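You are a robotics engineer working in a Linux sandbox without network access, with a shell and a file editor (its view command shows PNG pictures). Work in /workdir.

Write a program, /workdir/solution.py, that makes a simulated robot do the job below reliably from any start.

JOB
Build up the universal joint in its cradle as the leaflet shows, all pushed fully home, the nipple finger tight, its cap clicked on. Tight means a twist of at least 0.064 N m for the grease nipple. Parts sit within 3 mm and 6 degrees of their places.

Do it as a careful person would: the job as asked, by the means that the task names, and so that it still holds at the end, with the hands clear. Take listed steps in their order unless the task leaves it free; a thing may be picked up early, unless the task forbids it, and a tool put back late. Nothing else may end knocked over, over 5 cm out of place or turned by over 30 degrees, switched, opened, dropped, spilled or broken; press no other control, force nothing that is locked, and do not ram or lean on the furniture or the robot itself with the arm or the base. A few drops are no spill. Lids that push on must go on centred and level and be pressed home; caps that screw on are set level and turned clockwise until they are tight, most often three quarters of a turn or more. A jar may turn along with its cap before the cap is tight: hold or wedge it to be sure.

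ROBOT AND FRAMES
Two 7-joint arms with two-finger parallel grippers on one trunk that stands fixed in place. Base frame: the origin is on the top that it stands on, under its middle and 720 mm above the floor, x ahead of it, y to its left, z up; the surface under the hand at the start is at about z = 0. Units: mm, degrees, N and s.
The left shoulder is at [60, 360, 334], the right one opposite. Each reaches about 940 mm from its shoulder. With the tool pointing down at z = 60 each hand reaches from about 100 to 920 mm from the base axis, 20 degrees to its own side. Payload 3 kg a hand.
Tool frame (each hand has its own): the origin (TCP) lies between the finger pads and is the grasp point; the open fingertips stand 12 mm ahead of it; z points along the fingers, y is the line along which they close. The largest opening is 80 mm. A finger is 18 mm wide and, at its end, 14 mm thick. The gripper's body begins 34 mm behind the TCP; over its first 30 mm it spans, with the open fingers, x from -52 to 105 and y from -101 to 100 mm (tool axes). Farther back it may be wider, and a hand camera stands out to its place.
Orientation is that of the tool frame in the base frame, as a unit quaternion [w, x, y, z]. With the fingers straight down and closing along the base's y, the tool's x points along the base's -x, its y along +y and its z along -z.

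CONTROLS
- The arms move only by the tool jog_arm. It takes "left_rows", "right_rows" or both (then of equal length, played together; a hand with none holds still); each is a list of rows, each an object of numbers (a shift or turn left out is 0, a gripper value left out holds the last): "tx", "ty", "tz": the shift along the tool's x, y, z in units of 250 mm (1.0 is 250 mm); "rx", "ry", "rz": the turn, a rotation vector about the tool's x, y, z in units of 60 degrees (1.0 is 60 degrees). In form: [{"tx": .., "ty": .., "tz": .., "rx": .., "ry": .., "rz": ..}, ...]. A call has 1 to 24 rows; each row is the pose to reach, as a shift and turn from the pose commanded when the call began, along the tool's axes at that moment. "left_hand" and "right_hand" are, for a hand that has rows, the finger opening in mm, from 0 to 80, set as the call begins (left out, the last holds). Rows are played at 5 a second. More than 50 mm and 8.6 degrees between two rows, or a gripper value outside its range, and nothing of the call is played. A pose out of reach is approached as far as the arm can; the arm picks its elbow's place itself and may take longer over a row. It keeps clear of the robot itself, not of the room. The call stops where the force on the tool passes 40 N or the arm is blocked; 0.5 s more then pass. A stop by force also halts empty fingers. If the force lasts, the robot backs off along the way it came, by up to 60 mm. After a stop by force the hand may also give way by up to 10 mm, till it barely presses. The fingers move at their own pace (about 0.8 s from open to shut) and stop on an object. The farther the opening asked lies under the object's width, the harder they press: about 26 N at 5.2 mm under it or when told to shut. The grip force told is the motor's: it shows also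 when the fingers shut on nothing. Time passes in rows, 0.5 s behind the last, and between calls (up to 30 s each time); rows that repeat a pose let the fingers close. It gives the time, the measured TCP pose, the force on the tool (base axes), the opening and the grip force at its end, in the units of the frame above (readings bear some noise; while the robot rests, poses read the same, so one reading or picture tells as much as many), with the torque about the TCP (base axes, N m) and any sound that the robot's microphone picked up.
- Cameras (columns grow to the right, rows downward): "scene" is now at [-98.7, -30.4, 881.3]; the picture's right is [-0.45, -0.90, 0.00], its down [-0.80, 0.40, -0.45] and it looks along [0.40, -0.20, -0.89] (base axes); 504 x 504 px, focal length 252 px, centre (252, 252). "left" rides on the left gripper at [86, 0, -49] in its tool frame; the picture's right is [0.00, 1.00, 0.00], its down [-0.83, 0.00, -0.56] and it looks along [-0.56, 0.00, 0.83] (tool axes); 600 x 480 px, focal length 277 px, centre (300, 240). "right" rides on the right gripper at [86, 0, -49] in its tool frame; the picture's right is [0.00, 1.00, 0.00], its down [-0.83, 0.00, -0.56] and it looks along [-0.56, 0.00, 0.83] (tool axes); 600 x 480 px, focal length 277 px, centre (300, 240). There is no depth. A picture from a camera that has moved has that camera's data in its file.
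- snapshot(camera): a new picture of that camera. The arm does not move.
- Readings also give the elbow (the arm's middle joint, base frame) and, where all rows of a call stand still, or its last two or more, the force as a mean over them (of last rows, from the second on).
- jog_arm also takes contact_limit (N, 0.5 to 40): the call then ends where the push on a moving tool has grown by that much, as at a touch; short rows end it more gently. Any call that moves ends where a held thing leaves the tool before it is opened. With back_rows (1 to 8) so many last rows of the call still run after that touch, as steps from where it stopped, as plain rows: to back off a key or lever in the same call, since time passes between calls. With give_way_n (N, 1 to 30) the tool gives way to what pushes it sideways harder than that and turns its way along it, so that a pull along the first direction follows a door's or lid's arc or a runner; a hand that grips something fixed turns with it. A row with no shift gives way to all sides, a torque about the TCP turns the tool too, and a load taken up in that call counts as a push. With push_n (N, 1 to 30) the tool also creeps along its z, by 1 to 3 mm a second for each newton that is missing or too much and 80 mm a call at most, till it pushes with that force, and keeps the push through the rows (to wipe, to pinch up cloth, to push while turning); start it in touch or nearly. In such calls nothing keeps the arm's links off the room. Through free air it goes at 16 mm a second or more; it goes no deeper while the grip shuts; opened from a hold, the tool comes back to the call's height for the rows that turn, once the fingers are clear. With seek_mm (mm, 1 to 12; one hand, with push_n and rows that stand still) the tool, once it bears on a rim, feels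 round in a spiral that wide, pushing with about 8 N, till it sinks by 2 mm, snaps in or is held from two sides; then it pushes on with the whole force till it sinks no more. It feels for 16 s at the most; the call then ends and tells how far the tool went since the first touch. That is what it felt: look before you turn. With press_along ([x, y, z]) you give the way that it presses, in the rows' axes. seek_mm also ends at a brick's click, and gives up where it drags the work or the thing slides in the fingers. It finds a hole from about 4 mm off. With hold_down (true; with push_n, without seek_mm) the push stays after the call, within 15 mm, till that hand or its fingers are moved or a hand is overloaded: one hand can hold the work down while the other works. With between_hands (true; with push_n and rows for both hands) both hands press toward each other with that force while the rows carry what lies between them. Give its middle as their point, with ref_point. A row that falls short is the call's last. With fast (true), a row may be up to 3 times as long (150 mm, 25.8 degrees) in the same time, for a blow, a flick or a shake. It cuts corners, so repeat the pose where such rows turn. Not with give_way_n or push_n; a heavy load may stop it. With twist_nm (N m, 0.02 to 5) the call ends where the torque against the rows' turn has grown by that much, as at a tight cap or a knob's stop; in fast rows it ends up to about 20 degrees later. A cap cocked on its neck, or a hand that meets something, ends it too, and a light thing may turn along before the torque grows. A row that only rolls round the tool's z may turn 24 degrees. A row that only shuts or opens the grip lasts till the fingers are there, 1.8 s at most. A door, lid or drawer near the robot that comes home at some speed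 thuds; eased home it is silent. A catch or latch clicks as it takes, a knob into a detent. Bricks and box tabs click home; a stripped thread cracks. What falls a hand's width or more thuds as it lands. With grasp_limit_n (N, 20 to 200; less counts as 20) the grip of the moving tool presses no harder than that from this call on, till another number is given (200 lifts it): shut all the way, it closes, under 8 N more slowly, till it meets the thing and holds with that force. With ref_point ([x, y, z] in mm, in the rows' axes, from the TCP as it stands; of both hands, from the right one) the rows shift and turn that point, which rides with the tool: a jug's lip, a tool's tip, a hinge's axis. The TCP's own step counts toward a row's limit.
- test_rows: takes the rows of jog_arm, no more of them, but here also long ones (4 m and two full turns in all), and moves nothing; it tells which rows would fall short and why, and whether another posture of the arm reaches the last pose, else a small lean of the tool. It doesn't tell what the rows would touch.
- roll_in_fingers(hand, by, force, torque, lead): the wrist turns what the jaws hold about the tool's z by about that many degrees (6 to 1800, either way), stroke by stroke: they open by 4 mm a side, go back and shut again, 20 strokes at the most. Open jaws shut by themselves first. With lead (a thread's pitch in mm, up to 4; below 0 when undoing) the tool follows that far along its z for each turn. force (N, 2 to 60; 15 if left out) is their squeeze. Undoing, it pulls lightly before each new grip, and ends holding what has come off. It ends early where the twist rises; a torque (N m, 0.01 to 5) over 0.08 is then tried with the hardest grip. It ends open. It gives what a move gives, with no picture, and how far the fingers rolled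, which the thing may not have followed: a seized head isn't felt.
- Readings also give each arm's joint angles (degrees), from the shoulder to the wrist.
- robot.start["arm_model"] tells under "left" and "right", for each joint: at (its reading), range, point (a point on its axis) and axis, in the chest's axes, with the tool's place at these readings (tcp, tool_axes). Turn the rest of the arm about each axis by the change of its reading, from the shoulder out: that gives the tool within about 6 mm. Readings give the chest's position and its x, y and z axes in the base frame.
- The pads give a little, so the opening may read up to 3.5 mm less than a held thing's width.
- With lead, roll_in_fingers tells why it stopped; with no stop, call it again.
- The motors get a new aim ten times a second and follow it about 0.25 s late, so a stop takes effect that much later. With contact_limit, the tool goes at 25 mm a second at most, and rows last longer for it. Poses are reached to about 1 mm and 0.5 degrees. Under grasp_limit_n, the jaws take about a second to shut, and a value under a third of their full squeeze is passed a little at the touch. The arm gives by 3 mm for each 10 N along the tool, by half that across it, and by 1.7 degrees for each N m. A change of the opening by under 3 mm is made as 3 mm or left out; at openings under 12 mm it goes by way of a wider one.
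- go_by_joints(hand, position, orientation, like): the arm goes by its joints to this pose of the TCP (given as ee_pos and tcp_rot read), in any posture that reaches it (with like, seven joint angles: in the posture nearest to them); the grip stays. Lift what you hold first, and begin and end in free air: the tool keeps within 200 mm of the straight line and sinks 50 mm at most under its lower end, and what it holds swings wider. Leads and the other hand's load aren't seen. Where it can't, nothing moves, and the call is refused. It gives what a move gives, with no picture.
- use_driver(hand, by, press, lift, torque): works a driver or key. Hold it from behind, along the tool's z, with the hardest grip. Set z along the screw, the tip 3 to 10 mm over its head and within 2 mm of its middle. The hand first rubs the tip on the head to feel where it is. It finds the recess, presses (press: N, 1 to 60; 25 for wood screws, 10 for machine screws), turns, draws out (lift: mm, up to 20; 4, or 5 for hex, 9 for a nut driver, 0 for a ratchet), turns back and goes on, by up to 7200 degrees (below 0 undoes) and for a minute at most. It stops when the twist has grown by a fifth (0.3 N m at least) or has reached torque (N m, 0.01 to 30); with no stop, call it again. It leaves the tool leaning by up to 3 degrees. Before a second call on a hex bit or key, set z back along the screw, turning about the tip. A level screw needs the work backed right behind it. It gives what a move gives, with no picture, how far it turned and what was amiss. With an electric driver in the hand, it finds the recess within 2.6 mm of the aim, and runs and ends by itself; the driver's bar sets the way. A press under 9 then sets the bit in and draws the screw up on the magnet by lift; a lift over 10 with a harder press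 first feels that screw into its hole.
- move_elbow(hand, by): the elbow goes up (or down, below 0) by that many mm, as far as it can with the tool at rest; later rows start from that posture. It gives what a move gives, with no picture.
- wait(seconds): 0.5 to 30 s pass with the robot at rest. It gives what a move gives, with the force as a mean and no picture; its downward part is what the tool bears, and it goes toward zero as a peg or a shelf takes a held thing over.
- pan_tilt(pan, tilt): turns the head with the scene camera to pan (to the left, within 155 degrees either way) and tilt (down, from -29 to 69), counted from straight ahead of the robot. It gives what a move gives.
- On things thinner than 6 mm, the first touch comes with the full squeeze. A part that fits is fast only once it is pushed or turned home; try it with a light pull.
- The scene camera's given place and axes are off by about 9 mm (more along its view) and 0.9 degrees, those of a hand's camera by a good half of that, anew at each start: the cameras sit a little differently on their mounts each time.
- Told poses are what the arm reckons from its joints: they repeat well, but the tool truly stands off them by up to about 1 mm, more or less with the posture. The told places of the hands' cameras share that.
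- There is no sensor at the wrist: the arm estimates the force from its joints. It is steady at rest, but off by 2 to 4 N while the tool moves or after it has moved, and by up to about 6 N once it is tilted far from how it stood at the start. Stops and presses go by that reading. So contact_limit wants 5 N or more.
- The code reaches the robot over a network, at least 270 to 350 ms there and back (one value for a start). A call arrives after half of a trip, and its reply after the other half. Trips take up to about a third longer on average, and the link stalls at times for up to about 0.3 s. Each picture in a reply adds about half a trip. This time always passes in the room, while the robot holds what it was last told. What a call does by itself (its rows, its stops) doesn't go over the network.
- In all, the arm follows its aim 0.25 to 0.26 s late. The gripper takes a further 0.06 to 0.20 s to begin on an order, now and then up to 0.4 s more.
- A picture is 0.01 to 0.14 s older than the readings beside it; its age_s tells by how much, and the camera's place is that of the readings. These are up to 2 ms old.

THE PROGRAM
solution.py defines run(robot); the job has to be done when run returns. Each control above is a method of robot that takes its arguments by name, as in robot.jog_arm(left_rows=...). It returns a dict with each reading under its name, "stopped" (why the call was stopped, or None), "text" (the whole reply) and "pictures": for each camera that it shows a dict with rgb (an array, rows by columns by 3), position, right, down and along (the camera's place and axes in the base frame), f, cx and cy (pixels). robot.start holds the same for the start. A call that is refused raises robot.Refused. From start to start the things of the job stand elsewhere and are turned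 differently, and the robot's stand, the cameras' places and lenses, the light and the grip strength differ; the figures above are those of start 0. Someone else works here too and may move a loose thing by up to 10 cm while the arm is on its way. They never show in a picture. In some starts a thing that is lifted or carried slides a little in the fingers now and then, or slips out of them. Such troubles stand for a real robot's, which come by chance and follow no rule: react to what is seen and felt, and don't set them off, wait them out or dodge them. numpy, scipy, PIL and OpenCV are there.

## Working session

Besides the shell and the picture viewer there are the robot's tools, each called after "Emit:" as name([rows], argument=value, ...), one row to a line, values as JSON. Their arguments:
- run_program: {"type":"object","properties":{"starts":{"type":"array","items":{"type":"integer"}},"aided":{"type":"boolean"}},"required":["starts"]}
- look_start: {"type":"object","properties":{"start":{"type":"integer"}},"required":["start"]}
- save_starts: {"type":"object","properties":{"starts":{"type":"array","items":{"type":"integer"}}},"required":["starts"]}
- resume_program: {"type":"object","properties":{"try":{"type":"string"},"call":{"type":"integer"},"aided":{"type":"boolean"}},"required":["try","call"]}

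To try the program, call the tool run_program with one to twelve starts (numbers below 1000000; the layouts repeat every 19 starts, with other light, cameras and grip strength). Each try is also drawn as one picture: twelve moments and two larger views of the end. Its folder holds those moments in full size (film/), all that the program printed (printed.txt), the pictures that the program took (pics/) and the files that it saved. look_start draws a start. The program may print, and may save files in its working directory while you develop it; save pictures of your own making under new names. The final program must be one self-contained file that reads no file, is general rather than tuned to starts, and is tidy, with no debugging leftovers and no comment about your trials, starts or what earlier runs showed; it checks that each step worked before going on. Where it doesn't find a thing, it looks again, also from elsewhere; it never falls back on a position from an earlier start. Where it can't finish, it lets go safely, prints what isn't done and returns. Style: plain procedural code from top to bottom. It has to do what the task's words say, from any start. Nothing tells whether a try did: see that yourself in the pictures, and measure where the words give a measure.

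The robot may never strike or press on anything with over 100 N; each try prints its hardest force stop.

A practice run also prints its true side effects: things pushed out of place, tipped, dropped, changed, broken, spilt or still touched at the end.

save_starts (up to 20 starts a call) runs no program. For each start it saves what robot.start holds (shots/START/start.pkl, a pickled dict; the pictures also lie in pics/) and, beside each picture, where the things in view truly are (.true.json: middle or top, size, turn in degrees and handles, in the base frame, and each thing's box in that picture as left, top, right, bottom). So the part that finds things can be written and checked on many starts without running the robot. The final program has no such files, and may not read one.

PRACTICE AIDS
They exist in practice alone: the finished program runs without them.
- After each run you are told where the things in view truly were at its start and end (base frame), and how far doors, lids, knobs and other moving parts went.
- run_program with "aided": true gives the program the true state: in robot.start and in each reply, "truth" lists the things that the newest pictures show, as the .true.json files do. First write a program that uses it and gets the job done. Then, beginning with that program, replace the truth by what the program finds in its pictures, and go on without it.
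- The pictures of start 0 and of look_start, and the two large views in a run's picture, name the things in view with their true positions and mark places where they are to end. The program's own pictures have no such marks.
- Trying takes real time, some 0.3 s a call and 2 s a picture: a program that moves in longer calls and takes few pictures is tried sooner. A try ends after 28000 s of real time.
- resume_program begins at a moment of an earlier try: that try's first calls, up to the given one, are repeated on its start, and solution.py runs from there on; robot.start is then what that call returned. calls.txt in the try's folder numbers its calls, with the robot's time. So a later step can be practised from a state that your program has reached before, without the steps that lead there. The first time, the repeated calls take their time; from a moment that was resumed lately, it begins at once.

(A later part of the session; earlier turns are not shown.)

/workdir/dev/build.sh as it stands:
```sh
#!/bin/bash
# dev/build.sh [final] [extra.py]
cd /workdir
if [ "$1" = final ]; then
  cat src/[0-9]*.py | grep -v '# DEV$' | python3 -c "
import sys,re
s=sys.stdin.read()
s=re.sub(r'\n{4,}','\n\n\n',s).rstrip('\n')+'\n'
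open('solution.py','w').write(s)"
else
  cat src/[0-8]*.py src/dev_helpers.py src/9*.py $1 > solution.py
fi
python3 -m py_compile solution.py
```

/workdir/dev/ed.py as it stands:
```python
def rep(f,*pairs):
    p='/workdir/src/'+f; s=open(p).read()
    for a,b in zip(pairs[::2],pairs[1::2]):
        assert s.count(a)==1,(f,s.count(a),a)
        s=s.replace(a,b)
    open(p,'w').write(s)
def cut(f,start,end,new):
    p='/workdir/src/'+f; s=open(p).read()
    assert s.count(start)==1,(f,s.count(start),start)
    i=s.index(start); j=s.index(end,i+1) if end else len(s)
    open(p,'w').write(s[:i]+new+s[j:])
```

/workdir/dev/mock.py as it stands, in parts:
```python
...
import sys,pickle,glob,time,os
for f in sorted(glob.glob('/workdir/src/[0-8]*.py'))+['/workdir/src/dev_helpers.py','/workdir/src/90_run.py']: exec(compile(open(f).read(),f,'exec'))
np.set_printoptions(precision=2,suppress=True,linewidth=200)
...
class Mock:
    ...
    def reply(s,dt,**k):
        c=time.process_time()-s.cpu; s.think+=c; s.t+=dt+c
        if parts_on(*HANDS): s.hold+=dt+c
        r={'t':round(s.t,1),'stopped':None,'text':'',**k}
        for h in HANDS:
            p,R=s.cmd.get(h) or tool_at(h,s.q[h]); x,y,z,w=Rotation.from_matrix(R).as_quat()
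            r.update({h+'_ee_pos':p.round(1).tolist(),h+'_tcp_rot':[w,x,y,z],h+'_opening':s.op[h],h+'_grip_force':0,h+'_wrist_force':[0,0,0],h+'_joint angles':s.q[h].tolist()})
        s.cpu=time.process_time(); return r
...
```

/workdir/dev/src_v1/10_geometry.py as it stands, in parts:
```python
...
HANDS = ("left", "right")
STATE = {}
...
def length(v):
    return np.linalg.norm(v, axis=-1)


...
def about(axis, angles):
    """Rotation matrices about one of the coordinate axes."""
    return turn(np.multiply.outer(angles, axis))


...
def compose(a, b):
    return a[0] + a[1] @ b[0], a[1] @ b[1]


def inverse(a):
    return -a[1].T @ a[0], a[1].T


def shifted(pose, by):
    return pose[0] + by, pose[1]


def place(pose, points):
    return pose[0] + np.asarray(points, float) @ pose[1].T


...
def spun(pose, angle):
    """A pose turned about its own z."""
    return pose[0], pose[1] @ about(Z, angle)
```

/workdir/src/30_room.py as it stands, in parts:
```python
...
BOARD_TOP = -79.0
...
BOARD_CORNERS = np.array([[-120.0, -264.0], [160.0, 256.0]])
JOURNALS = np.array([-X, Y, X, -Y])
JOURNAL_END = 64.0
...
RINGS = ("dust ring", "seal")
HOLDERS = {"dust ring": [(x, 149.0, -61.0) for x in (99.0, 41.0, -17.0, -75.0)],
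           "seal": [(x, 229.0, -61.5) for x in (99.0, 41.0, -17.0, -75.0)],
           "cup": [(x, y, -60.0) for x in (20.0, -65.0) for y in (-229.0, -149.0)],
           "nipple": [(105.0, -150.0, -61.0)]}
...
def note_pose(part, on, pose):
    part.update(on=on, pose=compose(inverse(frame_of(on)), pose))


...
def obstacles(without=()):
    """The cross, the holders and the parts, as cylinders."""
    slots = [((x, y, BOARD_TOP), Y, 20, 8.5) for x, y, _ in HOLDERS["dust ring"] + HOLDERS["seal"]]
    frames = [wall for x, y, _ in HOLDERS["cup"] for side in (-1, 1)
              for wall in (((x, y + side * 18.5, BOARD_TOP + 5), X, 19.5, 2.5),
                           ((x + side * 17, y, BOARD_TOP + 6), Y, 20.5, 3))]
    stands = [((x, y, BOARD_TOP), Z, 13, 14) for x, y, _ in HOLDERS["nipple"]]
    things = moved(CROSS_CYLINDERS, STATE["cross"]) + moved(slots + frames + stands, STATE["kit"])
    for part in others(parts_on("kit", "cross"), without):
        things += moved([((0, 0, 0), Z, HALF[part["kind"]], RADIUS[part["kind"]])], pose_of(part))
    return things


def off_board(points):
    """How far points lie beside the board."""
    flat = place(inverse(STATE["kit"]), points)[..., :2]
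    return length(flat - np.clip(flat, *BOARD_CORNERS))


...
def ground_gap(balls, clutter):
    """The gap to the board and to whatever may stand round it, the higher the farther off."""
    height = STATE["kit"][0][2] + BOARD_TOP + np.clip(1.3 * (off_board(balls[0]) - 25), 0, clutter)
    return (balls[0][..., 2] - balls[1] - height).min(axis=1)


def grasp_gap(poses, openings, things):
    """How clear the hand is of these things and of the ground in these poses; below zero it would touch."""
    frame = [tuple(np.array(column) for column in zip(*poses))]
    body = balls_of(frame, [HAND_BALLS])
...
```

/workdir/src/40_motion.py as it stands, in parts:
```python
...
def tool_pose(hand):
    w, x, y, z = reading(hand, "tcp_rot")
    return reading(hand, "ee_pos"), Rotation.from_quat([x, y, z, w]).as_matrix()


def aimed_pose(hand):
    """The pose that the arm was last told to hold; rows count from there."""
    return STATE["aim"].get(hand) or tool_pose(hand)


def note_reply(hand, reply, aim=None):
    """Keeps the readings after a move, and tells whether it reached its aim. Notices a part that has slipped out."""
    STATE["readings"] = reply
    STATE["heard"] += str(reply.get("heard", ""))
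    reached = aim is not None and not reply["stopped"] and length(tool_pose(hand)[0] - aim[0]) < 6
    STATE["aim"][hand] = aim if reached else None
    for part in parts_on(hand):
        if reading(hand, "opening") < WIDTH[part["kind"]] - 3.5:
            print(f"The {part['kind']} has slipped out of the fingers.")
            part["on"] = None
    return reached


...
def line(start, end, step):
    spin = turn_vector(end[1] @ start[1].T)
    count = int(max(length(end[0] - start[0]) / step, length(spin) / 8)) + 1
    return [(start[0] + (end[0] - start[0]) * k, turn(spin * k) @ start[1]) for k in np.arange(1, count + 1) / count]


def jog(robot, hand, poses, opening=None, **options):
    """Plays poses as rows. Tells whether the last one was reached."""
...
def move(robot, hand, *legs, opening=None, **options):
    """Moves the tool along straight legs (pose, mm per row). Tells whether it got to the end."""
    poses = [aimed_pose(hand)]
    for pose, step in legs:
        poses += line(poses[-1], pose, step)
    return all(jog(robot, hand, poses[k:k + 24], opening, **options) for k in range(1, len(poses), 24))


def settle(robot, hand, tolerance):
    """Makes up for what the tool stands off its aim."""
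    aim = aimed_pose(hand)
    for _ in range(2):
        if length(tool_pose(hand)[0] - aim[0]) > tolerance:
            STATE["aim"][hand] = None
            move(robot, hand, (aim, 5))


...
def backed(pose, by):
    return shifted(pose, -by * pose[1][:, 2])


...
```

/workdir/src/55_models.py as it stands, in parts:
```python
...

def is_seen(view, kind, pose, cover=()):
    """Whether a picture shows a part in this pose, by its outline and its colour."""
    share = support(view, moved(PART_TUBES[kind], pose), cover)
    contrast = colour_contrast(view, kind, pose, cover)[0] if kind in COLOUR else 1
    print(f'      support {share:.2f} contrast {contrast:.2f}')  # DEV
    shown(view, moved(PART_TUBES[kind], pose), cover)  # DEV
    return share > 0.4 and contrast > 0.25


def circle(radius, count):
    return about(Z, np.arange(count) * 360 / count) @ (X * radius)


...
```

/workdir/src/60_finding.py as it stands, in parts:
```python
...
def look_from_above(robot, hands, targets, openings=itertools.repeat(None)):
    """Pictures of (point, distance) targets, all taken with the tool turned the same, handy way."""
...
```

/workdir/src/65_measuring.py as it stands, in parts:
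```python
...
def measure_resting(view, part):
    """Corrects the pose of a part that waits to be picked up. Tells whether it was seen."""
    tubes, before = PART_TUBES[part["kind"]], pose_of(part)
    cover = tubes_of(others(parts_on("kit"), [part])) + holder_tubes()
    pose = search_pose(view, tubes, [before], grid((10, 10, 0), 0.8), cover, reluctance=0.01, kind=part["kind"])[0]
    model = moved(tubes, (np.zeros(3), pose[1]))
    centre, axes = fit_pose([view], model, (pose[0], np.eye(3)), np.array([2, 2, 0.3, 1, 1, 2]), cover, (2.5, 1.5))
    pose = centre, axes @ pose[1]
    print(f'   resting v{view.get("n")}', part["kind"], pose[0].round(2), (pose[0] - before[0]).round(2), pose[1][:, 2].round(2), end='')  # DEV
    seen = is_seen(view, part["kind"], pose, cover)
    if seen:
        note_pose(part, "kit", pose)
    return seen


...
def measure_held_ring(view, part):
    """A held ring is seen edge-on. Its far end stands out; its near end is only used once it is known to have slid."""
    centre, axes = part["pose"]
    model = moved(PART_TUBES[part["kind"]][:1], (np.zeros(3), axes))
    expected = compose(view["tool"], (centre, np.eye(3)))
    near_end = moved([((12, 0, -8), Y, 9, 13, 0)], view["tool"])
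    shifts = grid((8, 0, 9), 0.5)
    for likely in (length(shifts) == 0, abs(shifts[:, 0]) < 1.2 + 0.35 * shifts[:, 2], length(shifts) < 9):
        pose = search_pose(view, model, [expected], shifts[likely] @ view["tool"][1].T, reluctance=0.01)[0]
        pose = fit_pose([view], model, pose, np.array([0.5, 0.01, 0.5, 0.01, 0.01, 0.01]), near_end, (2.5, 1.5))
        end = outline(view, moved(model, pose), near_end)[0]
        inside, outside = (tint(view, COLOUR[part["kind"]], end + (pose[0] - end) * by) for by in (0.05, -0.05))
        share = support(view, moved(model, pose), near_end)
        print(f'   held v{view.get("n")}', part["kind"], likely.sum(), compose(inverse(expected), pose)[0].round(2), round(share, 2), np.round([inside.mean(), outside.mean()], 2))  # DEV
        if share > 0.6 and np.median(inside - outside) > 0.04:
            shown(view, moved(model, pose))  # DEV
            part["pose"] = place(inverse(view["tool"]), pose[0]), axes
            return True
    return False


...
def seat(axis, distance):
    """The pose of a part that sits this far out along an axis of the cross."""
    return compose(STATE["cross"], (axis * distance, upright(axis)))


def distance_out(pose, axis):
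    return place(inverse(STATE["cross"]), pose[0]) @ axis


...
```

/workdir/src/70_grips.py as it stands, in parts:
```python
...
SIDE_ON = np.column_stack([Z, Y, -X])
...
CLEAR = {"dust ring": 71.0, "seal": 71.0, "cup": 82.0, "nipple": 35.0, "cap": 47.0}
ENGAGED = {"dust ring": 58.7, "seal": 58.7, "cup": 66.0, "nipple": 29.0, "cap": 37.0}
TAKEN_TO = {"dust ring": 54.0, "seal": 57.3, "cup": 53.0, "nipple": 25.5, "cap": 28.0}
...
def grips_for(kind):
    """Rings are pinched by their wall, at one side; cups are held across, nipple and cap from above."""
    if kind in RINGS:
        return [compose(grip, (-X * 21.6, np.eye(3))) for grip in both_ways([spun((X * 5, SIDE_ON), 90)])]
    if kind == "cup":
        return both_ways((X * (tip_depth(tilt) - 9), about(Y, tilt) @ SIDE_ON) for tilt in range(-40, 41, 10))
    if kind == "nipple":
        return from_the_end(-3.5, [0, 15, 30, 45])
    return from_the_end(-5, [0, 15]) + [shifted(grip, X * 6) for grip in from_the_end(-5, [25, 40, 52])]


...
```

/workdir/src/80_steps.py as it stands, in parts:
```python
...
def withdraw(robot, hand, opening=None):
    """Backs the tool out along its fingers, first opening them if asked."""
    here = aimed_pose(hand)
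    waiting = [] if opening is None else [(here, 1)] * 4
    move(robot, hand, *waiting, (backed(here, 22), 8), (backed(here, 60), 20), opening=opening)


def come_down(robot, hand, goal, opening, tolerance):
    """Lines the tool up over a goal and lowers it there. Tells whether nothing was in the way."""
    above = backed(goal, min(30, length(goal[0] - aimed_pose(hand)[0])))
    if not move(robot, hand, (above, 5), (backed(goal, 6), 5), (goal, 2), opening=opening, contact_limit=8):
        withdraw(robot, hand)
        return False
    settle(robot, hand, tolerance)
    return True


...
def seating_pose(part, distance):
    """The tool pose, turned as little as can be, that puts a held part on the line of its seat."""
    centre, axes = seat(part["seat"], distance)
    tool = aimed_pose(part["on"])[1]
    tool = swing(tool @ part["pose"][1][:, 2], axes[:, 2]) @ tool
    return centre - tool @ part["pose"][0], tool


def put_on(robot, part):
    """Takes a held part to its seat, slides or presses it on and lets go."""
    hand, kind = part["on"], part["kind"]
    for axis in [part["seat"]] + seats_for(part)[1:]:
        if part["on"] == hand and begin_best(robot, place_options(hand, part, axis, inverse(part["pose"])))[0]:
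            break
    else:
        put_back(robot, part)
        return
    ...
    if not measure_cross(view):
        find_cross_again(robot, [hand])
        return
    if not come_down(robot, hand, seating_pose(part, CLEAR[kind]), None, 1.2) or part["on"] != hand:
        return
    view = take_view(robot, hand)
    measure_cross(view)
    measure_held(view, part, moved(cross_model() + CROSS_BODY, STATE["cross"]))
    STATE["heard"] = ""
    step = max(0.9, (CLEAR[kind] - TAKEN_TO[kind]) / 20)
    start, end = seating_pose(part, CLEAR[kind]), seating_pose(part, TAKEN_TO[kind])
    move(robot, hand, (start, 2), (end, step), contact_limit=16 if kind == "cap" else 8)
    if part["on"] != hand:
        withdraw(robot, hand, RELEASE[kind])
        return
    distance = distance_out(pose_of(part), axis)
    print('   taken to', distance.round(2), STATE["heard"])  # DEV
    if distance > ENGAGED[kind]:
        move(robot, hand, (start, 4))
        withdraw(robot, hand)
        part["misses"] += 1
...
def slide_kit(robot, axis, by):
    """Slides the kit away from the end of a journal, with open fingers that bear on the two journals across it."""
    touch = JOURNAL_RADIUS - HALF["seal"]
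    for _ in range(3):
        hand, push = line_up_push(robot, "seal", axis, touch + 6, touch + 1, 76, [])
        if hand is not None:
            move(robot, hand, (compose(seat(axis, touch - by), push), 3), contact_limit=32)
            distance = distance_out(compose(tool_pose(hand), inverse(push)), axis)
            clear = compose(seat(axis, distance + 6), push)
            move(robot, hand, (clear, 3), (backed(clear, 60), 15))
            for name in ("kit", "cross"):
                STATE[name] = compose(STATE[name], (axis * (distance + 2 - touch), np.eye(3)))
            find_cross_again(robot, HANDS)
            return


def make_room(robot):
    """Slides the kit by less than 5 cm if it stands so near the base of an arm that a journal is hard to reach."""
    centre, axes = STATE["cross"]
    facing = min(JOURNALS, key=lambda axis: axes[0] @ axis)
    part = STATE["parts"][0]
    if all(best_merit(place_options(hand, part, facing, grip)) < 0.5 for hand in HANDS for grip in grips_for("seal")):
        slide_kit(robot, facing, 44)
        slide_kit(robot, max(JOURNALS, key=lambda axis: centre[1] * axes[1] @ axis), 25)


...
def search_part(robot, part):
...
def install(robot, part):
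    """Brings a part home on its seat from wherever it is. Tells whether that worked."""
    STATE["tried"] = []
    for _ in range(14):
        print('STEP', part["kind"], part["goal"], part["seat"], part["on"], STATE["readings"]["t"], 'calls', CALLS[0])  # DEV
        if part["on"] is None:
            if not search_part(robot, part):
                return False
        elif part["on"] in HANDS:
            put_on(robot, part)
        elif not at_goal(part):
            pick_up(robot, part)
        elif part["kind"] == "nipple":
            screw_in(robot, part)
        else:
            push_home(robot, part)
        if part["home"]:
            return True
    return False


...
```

```bash
cd /workdir; cat runs/022_start4/printed.txt | cut -c1-230 | head -120
```

```text
spot_kit [ 298. -324.   94.] 3.0 0.2074426 0.50799537
   begin right merit 0.97 at [ 368.5 -394.   355.1] z [-0.56  0.   -0.83] x [-0.83  0.    0.56]
   goq l 3.2 [550.7, 224.0, 393.7] e [0.1, -1.1, -0.8, 0.4] F [1.3, -1.4, -1.8] op 80.1 0.1 J [13, -9, 2, 120, 0, 70, 16] 0  
   goq l 5.5 [503.8, 436.8, 432.3] e [0.6, -1.3, -0.2, 0.1] F [0.8, -2.1, -0.5] op 80.1 0.0 J [-9, -20, 0, 125, 0, 75, -10] 0  
   goq r 7.3 [368.3, -394.1, 355.2] e [-0.2, -0.1, 0.1, 0.3] F [-1.3, -0.2, 1.4] op 80.1 0.0 J [-4, -20, -1, 134, -3, 100, -4] 0  
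   jog r 9.1 [368.1, -394.2, 355.2] e [-0.4, -0.2, 0.1, 0.3] F [-1.5, -0.4, 1.5] op 80.1 0.0 J [-4, -20, -1, 134, -3, 100, -4]   
   jog r 11.8 [360.3, -323.9, 254.9] e [-0.6, 0.1, -0.2, 0.0] F [-1.8, 0.0, 0.9] op 54.9 0.1 J [0, -15, 4, 145, 4, 84, 3]   
   jog r 14.0 [401.9, -324.4, 205.0] e [-0.1, -0.4, -0.1, 0.0] F [-1.8, -0.6, 0.9] op 20.1 0.2 J [0, -3, 4, 141, 3, 76, 3]   
   jog r 16.3 [356.1, -289.6, 189.9] e [0.2, -0.6, -0.2, 0.1] F [-0.9, -0.1, 1.2] op 70.2 0.2 J [3, -8, 7, 149, 7, 73, 6]   
   mount right [2.28 3.68 4.11 0.24 0.14 0.13 0.   0.   0.   0.   0.   0.  ]
   mount right [ 1.62  2.54  4.56 -0.53  0.53  0.12  2.21  0.88  0.18 -0.02  0.07 -0.02]
   calibrated right [ 279.21 -335.12   94.18] [-0.02  0.07 -0.02] [0.84 0.85 0.84 0.85]
   begin left merit 0.94 at [ 340.3 -229.9  355.3] z [-0.48 -0.28 -0.83] x [-0.72 -0.41  0.56]
   goq r 20.8 [399.8, -271.4, 423.7] e [-0.2, -0.1, 0.1, 0.3] F [-0.3, 0.6, 1.3] op 70.2 0.0 J [9, -26, 4, 129, 3, 94, 3] 0  
   goq r 23.1 [288.8, -298.5, 646.0] e [0.5, 0.4, 0.2, 0.2] F [-1.1, 0.7, 0.6] op 70.2 0.0 J [14, -45, 0, 110, 0, 115, 0] 0  
   goq l 25.8 [545.8, 99.3, 404.8] e [0.0, 1.7, 0.2, 0.4] F [0.7, -2.2, 0.0] op 80.1 0.0 J [19, -1, 3, 109, 18, 75, 31] 5  
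   goq l 28.5 [340.4, -229.3, 355.6] e [0.1, 0.6, 0.3, 0.2] F [-0.7, -0.8, -0.5] op 80.1 0.1 J [58, 19, -3, 93, 36, 75, 74] 0  
   jog l 31.0 [340.5, -229.3, 355.5] e [0.2, 0.6, 0.2, 0.2] F [-0.7, -0.8, -0.5] op 80.1 0.1 J [58, 19, -3, 93, 36, 75, 74]   
   jog l 33.7 [333.5, -302.9, 255.4] e [-0.1, 0.8, 0.1, 0.2] F [-1.6, -1.9, -0.3] op 54.9 0.1 J [60, 35, 0, 83, 37, 67, 74]   
   jog l 36.1 [375.6, -304.9, 204.7] e [0.3, 0.7, -0.6, 0.2] F [-0.9, -2.1, -1.8] op 20.1 0.1 J [57, 43, 0, 76, 37, 68, 71]   
   jog l 38.4 [329.4, -341.3, 190.1] e [0.1, -0.1, -0.2, 0.1] F [-1.6, -3.2, 0.6] op 69.6 0.1 J [61, 46, 2, 74, 37, 64, 74]   
   mount left [ 3.73 -0.97  4.64  0.69  0.17 -0.25  0.    0.    0.    0.    0.    0.  ]
   mount left [ 3.48 -1.79  5.01  0.15  0.25 -0.38  1.56  1.39  0.74 -0.05  0.02  0.05]
   calibrated left [ 280.77 -336.74   94.91] [-0.07  0.09  0.03] [0.81 0.83 0.83 0.82]
   kit [ 279.61 -334.75   94.54] [-0.07  0.09  0.01] [0.83, 0.63]
   spot_cap [(0.118, [385.0, -487.0, 23.0], True), (0.098, [199.0, -192.0, 23.0], True), (0.071, [259.0, -192.0, 22.0], True), (0.058, [379.0, -187.0, 22.0], True), (0.056, [199.0, -167.0, 22.0], True), (0.049, [319.0, -185.0, 22.
   spot_cap [(0.112, [390.0, -495.0, 23.0], True), (0.108, [282.0, -257.0, 22.0], False), (0.107, [382.0, -197.0, 22.0], True), (0.071, [262.0, -175.0, 22.0], True), (0.071, [204.0, -197.0, 23.0], True), (0.066, [322.0, -192.0, 22
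   begin left merit 0.87 at [ 255.2 -336.7   98.5] z [-0. -0. -1.] x [ 1.  0. -0.]
   goq l 44.1 [356.5, -344.3, 207.4] e [0.3, 0.9, -0.2, 0.4] F [-1.2, -2.3, 0.1] op 69.6 0.1 J [55, 45, 12, 73, 16, 59, 18] 0  
   goq l 46.4 [388.3, -359.1, 247.6] e [0.0, -0.3, 0.0, 0.4] F [0.3, -0.1, -1.3] op 69.6 0.1 J [50, 45, 20, 70, -5, 55, -38] 1  
   goq l 48.7 [254.8, -336.1, 138.7] e [-0.4, 0.6, 0.2, 0.2] F [0.8, -0.8, 0.8] op 69.6 0.0 J [52, 48, 30, 82, -26, 57, -92] 1  
   cross v9 [ 281.5  -335.85   94.63] [-0.02  0.    0.12] 0.66
   jog l 52.9 [255.8, -335.9, 98.2] e [-0.1, 0.0, 0.1, 0.2] F [2.7, -0.2, -0.1] op 75.6 0.1 J [52, 52, 29, 82, -28, 54, -91]   
   jog l 57.1 [295.6, -337.2, 98.7] e [-10.3, -1.4, 0.6, 0.8] F [-17.0, -0.9, 2.3] op 75.9 0.5 J [51, 54, 29, 77, -27, 56, -96]   
   jog l 59.4 [299.2, -334.0, 157.2] e [9.6, 1.8, -0.9, 1.0] F [-0.1, -0.8, -2.1] op 75.6 0.1 J [49, 48, 30, 78, -26, 60, -95]   
   begin left merit 0.96 at [ 282.5 -273.5  310.7] z [ 0.28 -0.48 -0.83] x [ 0.41 -0.72  0.56]
   goq l 62.3 [283.1, -272.8, 310.6] e [0.6, 0.7, -0.1, 0.3] F [-0.5, -1.7, -1.7] op 75.6 0.0 J [68, 11, 2, 120, -21, 16, -152] 0  
   kit [ 312.72 -335.61   94.55] [-0.07  0.1   0.17] [0.66]
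   begin left merit 0.87 at [ 315.  -363.3   98.2] z [-0. -0. -1.] x [-0.01 -1.    0.  ]
   goq l 70.0 [273.7, -350.0, 215.2] e [-0.3, -0.1, 0.2, 0.3] F [1.0, 0.1, -1.0] op 75.6 0.1 J [60, 35, 17, 92, -26, 41, -170] 1  
   goq l 71.8 [315.3, -362.9, 138.4] e [0.2, 0.4, 0.2, 0.2] F [1.1, -0.7, -0.9] op 75.6 0.0 J [50, 59, 35, 64, -33, 66, -186] 0  
   cross v11 [ 315.21 -337.47   94.97] [-0.01 -0.02 -0.84] 0.81
   jog l 75.7 [315.0, -363.0, 98.3] e [0.2, 0.1, -0.2, 0.1] F [0.5, -2.2, -0.2] op 75.6 0.0 J [50, 62, 34, 64, -34, 63, -186]   
   jog l 78.7 [313.7, -336.9, 100.2] e [-1.6, -4.8, 1.7, 0.8] F [1.8, -17.6, -1.1] op 75.6 0.1 J [46, 57, 35, 76, -35, 57, -184]   
   jog l 81.2 [315.1, -342.5, 158.2] e [0.0, 0.5, -0.3, 0.1] F [1.8, -2.3, -1.7] op 75.6 0.0 J [46, 53, 37, 72, -32, 64, -186]   
   begin left merit 0.96 at [ 284.8 -257.1  311. ] z [ 0.28 -0.48 -0.83] x [ 0.41 -0.72  0.56]
   goq l 83.4 [269.6, -325.8, 209.7] e [0.1, -0.2, 0.7, 0.1] F [0.7, -1.8, -0.9] op 75.6 0.0 J [60, 32, 16, 98, -26, 40, -170] 2  
   goq l 85.2 [285.1, -257.1, 310.8] e [0.3, -0.0, -0.2, 0.1] F [1.6, -1.6, -1.4] op 75.6 0.0 J [75, 9, -6, 123, -17, 15, -155] 4  
   kit [ 312.17 -315.66   94.54] [-0.07  0.1  -0.04] [0.66]
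   share dust ring 
 [[0.38 1.24 1.27 1.22]
 [0.37 1.24 1.26 1.21]
 [0.37 1.14 1.17 1.14]
 [0.36 1.26 1.25 1.2 ]]
STEP dust ring [-1. -0. -0.] None kit 85.2 calls 47
   begin left merit 0.37 at [ 411.2 -186.4   43.6] z [-0.   -0.26 -0.97] x [ 0.    0.97 -0.26]
   goq l 94.6 [411.4, -170.5, 101.9] e [0.1, 0.3, 0.3, 0.1] F [1.0, -2.4, -0.6] op 75.6 0.0 J [78, 33, -22, 114, 44, 28, -68] 1  
   resting v13 dust ring [ 415.39 -171.19   33.12] [ 4.23 -4.39 -0.05] [ 1.   -0.03 -0.02] 0.65
   jog l 99.3 [414.8, -190.4, 44.0] e [-0.2, 0.3, 0.4, 0.2] F [1.9, -1.2, 0.6] op 17.7 0.1 J [73, 42, -16, 107, 47, 27, -71]   
   jog l 100.9 [415.0, -190.3, 44.0] e [-0.0, 0.4, 0.4, 0.1] F [4.1, -1.1, 0.0] op 4.5 44.1 J [73, 42, -16, 107, 47, 27, -71]   
   jog l 103.1 [417.3, -190.9, 153.3] e [0.0, -0.1, -0.2, 0.1] F [0.5, -0.8, -2.7] op 4.5 43.8 J [78, 30, -24, 110, 38, 36, -63]   
STEP dust ring [-1. -0. -0.] [-1. -0. -0.] left 103.1 calls 53
   begin left merit 0.30 at [ 244.  -294.6   94.8] z [-0.   -0.26 -0.97] x [-0.01 -0.97  0.26]
   goq l 106.1 [440.3, -292.5, 275.3] e [0.6, 0.9, 0.2, 0.4] F [1.4, 0.2, -3.8] op 4.5 43.6 J [64, 28, -5, 100, 15, 23, -143] 1  
   goq l 108.3 [243.6, -284.4, 133.2] e [-0.5, -0.2, -0.2, 0.2] F [1.5, -2.6, -0.8] op 4.5 43.8 J [60, 32, 14, 111, -6, 24, -195] 2  
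   held v14 dust ring 1 [-0.01  0.   -0.01] 0.0 [0.1  0.09]
   held v14 dust ring 223 [-1.14  0.   -0.11] 1.0 [0.2  0.09]
   cross v14 [ 314.22 -317.39   94.57] [-0.   -0.02 -0.83] 0.65
   jog l 112.3 [243.5, -294.2, 98.7] e [-0.1, 1.3, 4.1, 0.3] F [0.9, -0.9, -0.2] op 4.5 43.9 J [61, 37, 13, 108, -7, 22, -194]  {'left hand out of reach, approached as far as the arm can': "row 11 (row 11: the arm would meet the r
   jog l 113.3 [243.5, -294.2, 98.8] e [-0.1, 1.3, 4.2, 0.3] F [0.8, -0.8, -0.3] op 4.5 44.0 J [61, 37, 13, 108, -7, 22, -194]  {'left hand out of reach, approached as far as the arm can': "row 1 (row 1: the arm would meet the rob
   jog l 114.4 [243.5, -294.2, 98.8] e [-0.1, 1.3, 4.2, 0.3] F [0.9, -0.8, -0.3] op 4.5 43.7 J [61, 37, 13, 108, -7, 22, -194]  {'left hand out of reach, approached as far as the arm can': "row 1 (row 1: the arm would meet the rob
   cross v15 [ 315.09 -316.56   93.94] [ 0.04  0.   -0.54] 0.62
   held v15 dust ring 1 [-0.  0. -0.] 1.0 [0.2 0.1]
   jog l 118.6 [249.2, -293.7, 98.1] e [-12.1, 1.5, 4.1, 0.3] F [0.1, -1.2, -0.3] op 4.5 44.4 J [60, 37, 14, 108, -8, 21, -194]   stopped in row 14 (left hand): the force on the tool changed by as muc
   taken to 66.23 
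   jog l 119.8 [244.9, -294.5, 95.8] e [0.6, 0.5, 1.8, 0.5] F [1.9, -1.7, -2.3] op 4.5 44.0 J [61, 37, 13, 108, -8, 21, -193]   
   jog l 121.6 [245.0, -279.0, 152.8] e [0.6, 0.5, 0.9, 0.4] F [0.6, -0.8, -1.7] op 4.5 43.7 J [58, 29, 16, 112, -7, 26, -194]   
STEP dust ring [-1. -0. -0.] [-1. -0. -0.] left 121.6 calls 64
   begin left merit 0.18 at [ 244.3 -295.8   99.4] z [ 0.  0. -1.] x [-0.01 -1.   -0.  ]
   goq l 123.2 [365.7, -350.1, 302.1] e [0.4, 0.5, 0.8, 0.3] F [-0.3, 0.4, -1.8] op 4.5 43.6 J [58, 30, 11, 91, -7, 32, -198] 3  
   goq l 124.7 [244.9, -295.5, 139.1] e [0.6, 0.3, -0.3, 0.3] F [0.9, -0.9, -0.7] op 4.5 44.4 J [75, 36, -1, 96, 1, 48, -197] 0  
   stroke refused [  75.   36.   -0.   96.    0.   48. -196.] left hand would fall short: row 2 (row 2: the arm would meet the robot's body; short by 17.0 mm and 0.0 degrees; another posture of the arm reaches the last pose)
   begin left merit 0.05 at [ 244.3 -295.7   88.6] z [-0.   -0.5  -0.87] x [-0.01 -0.87  0.5 ]
   goq l 126.8 [388.8, -345.3, 271.6] e [-0.2, 0.4, -0.1, 0.1] F [0.1, -0.8, -2.9] op 4.5 44.0 J [51, 32, 15, 97, -16, 16, -192] 3  
   goq l 128.5 [244.3, -275.1, 123.0] e [-0.2, 0.7, -0.2, 0.3] F [0.4, -1.4, -1.0] op 4.5 43.9 J [46, 35, 24, 120, -25, 1, -182] 4  
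   held v16 dust ring 1 [ 0.03 -0.    0.02] 1.0 [0.21 0.09]
   cross v16 [ 315.42 -317.62   94.84] [ 0.   -0.04 -0.69] 0.71
   jog l 132.3 [245.1, -296.6, 89.9] e [0.4, -0.0, 0.5, 0.3] F [-0.6, -0.1, -0.1] op 4.5 44.2 J [50, 41, 21, 114, -27, 0, -182]   
   cross v17 [ 315.37 -318.06   94.96] [-0.01  0.01 -0.73] 0.66
   held v17 dust ring 1 [-0.01  0.   -0.01] 1.0 [0.21 0.09]
   jog l 137.7 [261.6, -296.8, 89.5] e [-0.1, 0.4, -0.1, 0.1] F [-0.1, -0.9, -1.7] op 4.5 44.3 J [47, 42, 23, 113, -27, 1, -183]   
   taken to 54.1 
   jog l 140.6 [261.7, -266.5, 141.9] e [-0.3, 0.7, 0.3, 0.3] F [0.5, -0.8, -2.0] op 12.3 0.1 J [38, 33, 30, 121, -27, 3, -184]   
   cross v18 [ 315.22 -317.58   94.72] [-0.03 -0.05 -0.28] 0.76
   seated v18 dust ring [-1. -0. -0.] 53.47 tilt 0.9 0.92
STEP dust ring [-1. -0. -0.] [-1. -0. -0.] cross 140.6 calls 76
   begin left merit 0.89 at [ 244.1 -317.2   98.2] z [ 0. -0. -1.] x [ 1. -0.  0.]
   goq l 143.6 [394.8, -352.1, 285.7] e [-0.2, 0.5, -0.6, 0.2] F [-0.1, 0.2, -1.8] op 12.3 0.0 J [36, 37, 34, 92, -30, 25, -136] 0  
   goq l 145.6 [244.2, -316.8, 137.7] e [0.1, 0.4, -0.5, 0.2] F [0.8, -1.9, -0.8] op 12.3 0.1 J [47, 46, 35, 89, -30, 55, -89] 0  
   cross v19 [ 315.14 -316.92   94.52] [-0.01 -0.03 -0.32] 0.8
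   jog l 149.8 [244.0, -315.7, 98.2] e [-0.0, 0.8, 0.2, 0.2] F [0.8, -1.7, 0.2] op 26.4 0.1 J [48, 49, 33, 89, -32, 52, -88]   
   jog l 154.4 [270.2, -316.7, 97.7] e [-2.6, -0.0, -0.3, 0.1] F [-5.0, -0.5, -0.5] op 26.4 0.0 J [47, 51, 33, 86, -32, 53, -91]   
   pushed to 33.84 [-5.  -0.5 -0.5]
   jog l 156.8 [266.2, -316.0, 158.7] e [0.0, 0.6, 0.7, 0.2] F [1.8, -2.6, -1.3] op 26.4 0.1 J [45, 45, 36, 87, -29, 57, -91]   
   cross v20 [ 315.17 -317.16   94.28] [-0.04  0.02 -0.46] 0.72
   seated v20 dust ring [-1. -0. -0.] 32.61 tilt 0.3 0.77
   begin left merit 0.93 at [ 288.5 -262.6  200.3] z [ 0.28 -0.48 -0.83] x [ 0.41 -0.72  0.56]
   goq l 160.2 [288.4, -261.8, 200.5] e [-0.1, 0.8, 0.2, 0.4] F [0.4, -1.7, -1.2] op 26.4 0.1 J [64, 22, 2, 121, -46, 5, -130] 2  
   cross v21 [ 315.62 -317.6    95.72] [-0.01  0.   -0.39] 0.79
   seated v21 dust ring [-1. -0. -0.] 32.96 tilt 0.6 0.88
   share seal 
 [[0.41 1.23 1.26 1.17]
 [0.39 1.24 1.25 1.17]
 [0.38 1.24 1.25 1.16]
 [0.38 1.26 1.24 1.15]]
STEP seal [-1. -0. -0.] None kit 160.2 calls 87
   begin left merit 0.39 at [ 412.2 -108.5   37.6] z [-0. -0. -1.] x [ 0.  1. -0.]
   goq l 164.0 [389.9, -175.0, 125.0] e [0.2, 0.4, 0.7, 0.5] F [0.9, -1.0, -1.5] op 26.4 0.0 J [74, 27, -15, 119, -9, 22, -92] 3  
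   goq l 165.9 [412.4, -107.9, 97.3] e [0.1, 0.5, -0.3, 0.0] F [-0.1, -1.8, -0.9] op 26.4 0.0 J [88, 33, -34, 118, 30, 38, -57] 3  
   resting v22 seal [411.33 -86.87  32.58] [-0.86  0.04  0.01] [1.   0.01 0.03] 0.65
```

```bash
cd /workdir; python3 - <<'EOF'
exec(open('/workdir/dev/ed.py').read())
rep('40_motion.py',
'''    reached = aim is not None and not reply["stopped"] and length(tool_pose(hand)[0] - aim[0]) < 6
    STATE["aim"][hand] = aim if reached else None
''','''    played = aim is not None and not reply["stopped"] and not any("out of reach" in key for key in reply)
    STATE["aim"][hand] = aim if played else None
''',
'''            part["on"] = None
    return reached
''','''            part["on"] = None
    return played
''',
'''    """Keeps the readings after a move, and tells whether it reached its aim. Notices a part that has slipped out."""''',
'''    """Keeps the readings after a move, and tells whether it was played in full. Notices a part that has slipped out."""''',
'''    """Makes up for what the tool stands off its aim."""
    aim = aimed_pose(hand)
    for _ in range(2):
        if length(tool_pose(hand)[0] - aim[0]) > tolerance:
            STATE["aim"][hand] = None
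            move(robot, hand, (aim, 5))
''','''    """Makes up for what the tool stands off its aim. Tells whether it is near enough."""
    aim = aimed_pose(hand)
    for _ in range(2):
        if tolerance < length(tool_pose(hand)[0] - aim[0]) < 5:
            STATE["aim"][hand] = None
            move(robot, hand, (aim, 5))
    return length(tool_pose(hand)[0] - aim[0]) < tolerance + 1
''')
rep('80_steps.py',
'''    if not move(robot, hand, (above, 5), (backed(goal, 6), 5), (goal, 2), opening=opening, contact_limit=8):
        withdraw(robot, hand)
        return False
    settle(robot, hand, tolerance)
    return True
''','''    there = (move(robot, hand, (above, 5), (backed(goal, 6), 5), (goal, 2), opening=opening, contact_limit=8)
             and settle(robot, hand, tolerance))
    if not there:
        withdraw(robot, hand)
    return there
''',
'''    STATE["heard"] = ""
    step = max(0.9, (CLEAR[kind] - TAKEN_TO[kind]) / 20)
    start, end = seating_pose(part, CLEAR[kind]), seating_pose(part, TAKEN_TO[kind])
    move(robot, hand, (start, 2), (end, step), contact_limit=16 if kind == "cap" else 8)
''','''    STATE["heard"] = ""
    start = seating_pose(part, CLEAR[kind])
    slide_on(robot, part, wiggle=1.5 if kind == "seal" or part["misses"] else 0)
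''',
'''def put_on(robot, part):''','''def slide_on(robot, part, wiggle):
    """Moves a held part in along its seat. Small circles on the way let a tight bore find the end of the journal."""
    hand, kind, axes = part["on"], part["kind"], seat(part["seat"], 0)[1]
    start, near, end = (seating_pose(part, distance) for distance in (CLEAR[kind], CLEAR[kind] - 4, TAKEN_TO[kind]))
    if wiggle:
        engaged = seating_pose(part, max(ENGAGED[kind] - 1.4, CLEAR[kind] - 14))
        circles = [shifted(pose, axes @ about(Z, 90 * k) @ X * wiggle * min(1, (23 - k) / 4))
                   for k, pose in enumerate(line(near, engaged, length(near[0] - engaged[0]) / 23.5))]
        if not (move(robot, hand, (start, 2), (near, 2), contact_limit=8) and jog(robot, hand, circles, contact_limit=12)):
            return
        start = engaged
    if length(end[0] - start[0]) > 0.5:
        move(robot, hand, (start, 2), (end, max(0.9, length(end[0] - start[0]) / 20)),
             contact_limit=16 if kind == "cap" else 8)


def put_on(robot, part):''',
'''            move(robot, hand, (compose(seat(axis, touch - by), push), 3), contact_limit=32)
            distance = distance_out(compose(tool_pose(hand), inverse(push)), axis)
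''','''            distance = touch + 6
            for _ in range(3):
                missing = distance + by + 2 - touch
                if missing > 2:
                    ahead = shifted(aimed_pose(hand), -STATE["cross"][1] @ axis * missing)
                    move(robot, hand, (ahead, 3), contact_limit=32)
                    distance = distance_out(compose(tool_pose(hand), inverse(push)), axis)
''',
'''        slide_kit(robot, facing, 44)
        slide_kit(robot, max(JOURNALS, key=lambda axis: centre[1] * axes[1] @ axis), 25)''',
'''        slide_kit(robot, facing, 36)
        slide_kit(robot, max(JOURNALS, key=lambda axis: centre[1] * axes[1] @ axis), 28)''',
'''            if not search_part(robot, part):
                return False
''','''            if not search_part(robot, part):
                return dev_skip(robot, part)  # DEV
                return False
''')
rep('70_grips.py','spun((X * 5, SIDE_ON), 90)','spun((X * 7, SIDE_ON), 90)')
rep('65_measuring.py','((12, 0, -8), Y, 9, 13, 0)','((12, 0, -6), Y, 9, 13, 0)',
'seen = is_seen(view, part["kind"], pose, cover)\n    if seen:\n        note_pose(part, "kit"','seen = is_seen(view, part["kind"], pose, cover, 0.5)\n    if seen:\n        note_pose(part, "kit"',
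'seen = is_seen(view, part["kind"], pose, cover)\n    if seen:\n        note_pose(part, "cross"','seen = is_seen(view, part["kind"], pose, cover, 0.25)\n    if seen:\n        note_pose(part, "cross"')
rep('55_models.py','def is_seen(view, kind, pose, cover=()):','def is_seen(view, kind, pose, cover, least_contrast):','contrast > 0.25','contrast > least_contrast')
rep('30_room.py',
'''    slots = [((x, y, BOARD_TOP), Y, 20, 8.5) for x, y, _ in HOLDERS["dust ring"] + HOLDERS["seal"]]
''','''    slots = [((x + side * 5, y, BOARD_TOP + 5.5), Y, 20, 4.5)
             for x, y, _ in HOLDERS["dust ring"] + HOLDERS["seal"] for side in (-1, 1)]
''',
'''    """The gap to the board and to whatever may stand round it, the higher the farther off."""
    height = STATE["kit"][0][2] + BOARD_TOP + np.clip(1.3 * (off_board(balls[0]) - 25), 0, clutter)
    return (balls[0][..., 2] - balls[1] - height).min(axis=1)
''','''    """The gap to the board and to whatever may stand round it, the higher the farther off.

    Beyond the row of seals the bench goes on, so taller things are allowed for there.
    """
    beyond = place(inverse(STATE["kit"]), balls[0])[..., 1] > BOARD_CORNERS[1, 1]
    height = np.clip(1.3 * (off_board(balls[0]) + beyond * balls[1] / 2 - 25), 0, np.maximum(clutter, beyond * 85))
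    return (balls[0][..., 2] - balls[1] - height - STATE["kit"][0][2] - BOARD_TOP).min(axis=1)
''')
open('/workdir/src/dev_helpers.py','a').write('''def dev_skip(robot, part):  # DEV
    print('LOST', part["kind"], part["goal"], STATE["readings"]["t"])  # DEV
    for dy in (-130, 0, 130):  # DEV
        for view in look_from_above(robot, HANDS, [(place(STATE["kit"], [20, dy, BOARD_TOP]), 330)]):  # DEV
            print('   lost view', view['n'])  # DEV
            for t in robot.snapshot(camera=view['camera']).get('truth') or []:  # DEV
                if part["kind"].split()[-1] in t['name']: print('      ', t['name'], t['centre'], t.get('yaw'), t.get('tilt'))  # DEV
    part.update(home=True, on=None)  # DEV
    return True  # DEV
''')
EOF
(time python3 dev/mock.py 0 -150 0 79) 2>&1 | grep -v '^STEP\|^ *\[' | cut -c1-150 | tail -75
```

```text
   begin left merit 0.89 at [ 244.9 -308.2   97.7] z [ 0.  0. -1.] x [1. 0. 0.]
   pushed to 31.2 [0. 0. 0.]
   begin left merit 1.26 at [ 241.  -180.8   40.2] z [ 0.  0. -1.] x [-0.  1.  0.]
   begin left merit 0.96 at [ 337.6 -237.2  101.2] z [-0. -0. -1.] x [-1.  0.  0.]
   taken to 54.0 
   begin left merit 0.96 at [ 316.  -237.1   97.7] z [ 0.  0. -1.] x [0. 1. 0.]
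   pushed to 31.2 [0. 0. 0.]
   begin left merit 1.15 at [ 299.  -178.3   45.6] z [ 0.   -0.26 -0.97] x [-0.    0.97 -0.26]
   begin left merit 0.94 at [ 387.  -329.9  101.2] z [ 0. -0. -1.] x [-0.  1.  0.]
   taken to 54.0 
   begin left merit 0.94 at [ 387.1 -308.2   97.7] z [ 0.  0. -1.] x [-1. -0.  0.]
   pushed to 31.2 [0. 0. 0.]
   begin left merit 1.22 at [ 357.  -180.8   40.2] z [ 0.  0. -1.] x [-0.  1.  0.]
   begin left merit 0.93 at [ 294.4 -379.2  101.2] z [ 0. -0. -1.] x [1. 0. 0.]
   taken to 54.0 
   begin left merit 0.94 at [ 316.  -379.3   97.7] z [ 0.  0. -1.] x [-0.  1.  0.]
   pushed to 31.2 [0. 0. 0.]
   begin right merit 0.97 at [ 374.3 -308.2  195.3] z [-0.56  0.   -0.83] x [-0.83  0.    0.56]
   share seal 
   begin left merit 0.59 at [ 415.  -100.8   39.7] z [ 0.  0. -1.] x [-0.  1.  0.]
   begin left merit 0.47 at [ 245.  -285.5   95.4] z [-0.   -0.26 -0.97] x [ 0.   -0.97  0.26]
   taken to 57.3 
   begin left merit 0.89 at [ 241.1 -308.2   97.7] z [ 0.  0. -1.] x [1. 0. 0.]
   pushed to 36.7 [0. 0. 0.]
   begin left merit 1.26 at [ 241.  -100.8   39.7] z [ 0.  0. -1.] x [-0.  1.  0.]
   begin left merit 0.96 at [ 337.6 -237.2  101.2] z [ 0. -0. -1.] x [-1. -0. -0.]
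   taken to 57.3 
   begin left merit 0.96 at [ 316.  -233.3   97.7] z [ 0.  0. -1.] x [0. 1. 0.]
   pushed to 36.7 [0. 0. 0.]
   begin left merit 1.25 at [ 299.  -100.8   39.7] z [ 0.  0. -1.] x [-0.  1.  0.]
   begin left merit 0.94 at [ 387.  -329.8  101.2] z [-0.  0. -1.] x [-0.  1.  0.]
   taken to 57.3 
   begin left merit 0.94 at [ 390.9 -308.2   97.7] z [ 0.  0. -1.] x [1. 0. 0.]
   pushed to 36.7 [0. 0. 0.]
   begin left merit 1.23 at [ 357.  -100.8   39.7] z [ 0.  0. -1.] x [-0.  1.  0.]
   begin left merit 0.93 at [ 294.4 -379.2  101.2] z [-0.  0. -1.] x [ 1.  0. -0.]
   taken to 57.3 
   begin left merit 0.84 at [ 316.  -383.1   97.7] z [ 0.  0. -1.] x [-0.  1.  0.]
   pushed to 36.7 [0. 0. 0.]
   begin right merit 0.97 at [ 374.3 -308.2  195.3] z [-0.56  0.   -0.83] x [-0.83  0.    0.56]
   share cup 
   begin left merit -0.02 at [ 251.  -455.5   40.5] z [ 0.   -0.26 -0.97] x [1. 0. 0.]
   begin left merit 0.94 at [ 398.  -308.2  100.7] z [-0. -0. -1.] x [ 1. -0. -0.]
   taken to 53.0 
   begin left merit 0.92 at [ 371.5 -308.2   99.4] z [ 0.34  0.   -0.94] x [0.94 0.   0.34]
   begin left merit 0.76 at [ 234.  -306.9   99.2] z [-0.34 -0.24 -0.91] x [-0.94  0.09  0.33]
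   taken to 53.0 
   begin right merit 0.92 at [ 336.  -457.2   39.9] z [-0.5   0.   -0.87] x [-0.87 -0.    0.5 ]
   begin right merit 0.69 at [ 318.8 -226.2   99.1] z [-0.43 -0.5  -0.75] x [ 0.25 -0.87  0.43]
   taken to 53.0 
   begin right merit 0.71 at [ 251.  -539.5   42.6] z [-0.34  0.24 -0.91] x [-0.94 -0.09  0.33]
   begin right merit 0.77 at [ 398.  -305.9  102.6] z [-0.34 -0.24 -0.91] x [-0.94  0.09  0.33]
   taken to 53.0 
   begin right merit 0.84 at [ 336.  -537.2   39.4] z [-0.34  0.   -0.94] x [-0.94 -0.    0.34]
   begin right merit 0.65 at [ 319.7 -390.2   97.9] z [-0.66  0.34 -0.66] x [0.24 0.94 0.24]
   taken to 53.0 
   begin right merit 0.96 at [ 366.5 -337.3  195.3] z [-0.48  0.28 -0.83] x [-0.72  0.41  0.56]
   begin right merit 0.89 at [ 421.  -458.2   44.3] z [-0.61 -0.35 -0.71] x [-0.61 -0.35  0.71]
   begin right merit 0.69 at [ 316.  -308.2  140.3] z [-0.61 -0.35 -0.71] x [-0.61 -0.35  0.71]
   taken to 25.5 
   begin left merit 0.96 at [ 316.  -308.2  143.2] z [ 0.  0. -1.] x [0.5  0.87 0.  ]
   roll l 780.5 [316.0, -308.2, 125.7] e  F [0, 0, 0] op 28.0 0 J [70, 43, -1, 86, 1, 52, -52]   torque asked
   begin left merit 0.93 at [ 286.9 -257.7  195.3] z [ 0.28 -0.48 -0.83] x [ 0.41 -0.72  0.56]
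   begin right merit 0.82 at [ 317.6 -223.4   31.9] z [-0.17 -0.62 -0.77] x [-0.2  -0.74  0.64]
   begin right merit 0.73 at [ 321.8 -306.6  150.9] z [-0.62 -0.17 -0.77] x [-0.74 -0.2   0.64]
   jog r 822.0 [321.8, -306.6, 131.9] e [-0.0, 0.0, 0.0, 0.0] F [0, 0, 0] op 13.3 0 J [-77, 3, 89, 153, -4, 68, 1]  {'heard': 'snap'} 
   taken to 28.0 snap
   begin right merit 0.97 at [ 374.3 -308.2  195.3] z [-0.56  0.   -0.83] x [-0.83  0.    0.56]
The universal joint is built up.
END 834.1 calls 313
think 20.565161322000023 hold 223.75592567365038 pics 96

real	0m21.295s
user	0m20.971s
sys	0m0.456s
```

```bash
cd /workdir; python3 - <<'EOF'
exec(open('/workdir/dev/ed.py').read())
cut('80_steps.py','def slide_on(robot, part, wiggle):','def put_on(robot, part):','''def slide_on(robot, part):
    """Moves a held part in along its seat. A ring goes in small circles, so that its bore finds the journal."""
    hand, kind = part["on"], part["kind"]
    start, near, end = (seating_pose(part, distance) for distance in (CLEAR[kind], CLEAR[kind] - 4, TAKEN_TO[kind]))
    if kind in RINGS:
        distances = np.linspace(CLEAR[kind] - 4, TAKEN_TO[kind], 25)[1:]
        radii = np.interp(distances, (JOURNAL_END - 6.7, JOURNAL_END - 5), (0, 1.5))
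        offsets = circle(1, 4) @ seat(part["seat"], 0)[1].T
        poses = [shifted(seating_pose(part, distances[k]), offsets[k % 4] * radii[k]) for k in range(24)]
        if move(robot, hand, (start, 2), (near, 2), contact_limit=8):
            jog(robot, hand, poses, contact_limit=12)
    else:
        step = max(0.9, (CLEAR[kind] - TAKEN_TO[kind]) / 20)
        move(robot, hand, (start, 2), (end, step), contact_limit=16 if kind == "cap" else 8)


''')
rep('80_steps.py','''slide_on(robot, part, wiggle=1.5 if kind == "seal" or part["misses"] else 0)''','slide_on(robot, part)')
EOF
python3 dev/mock.py 50 -50 2>&1 | tail -3; dev/build.sh
```

```text
The universal joint is built up.
END 745.2 calls 265
think 18.745715960999984 hold 223.00096126725273 pics 88
```

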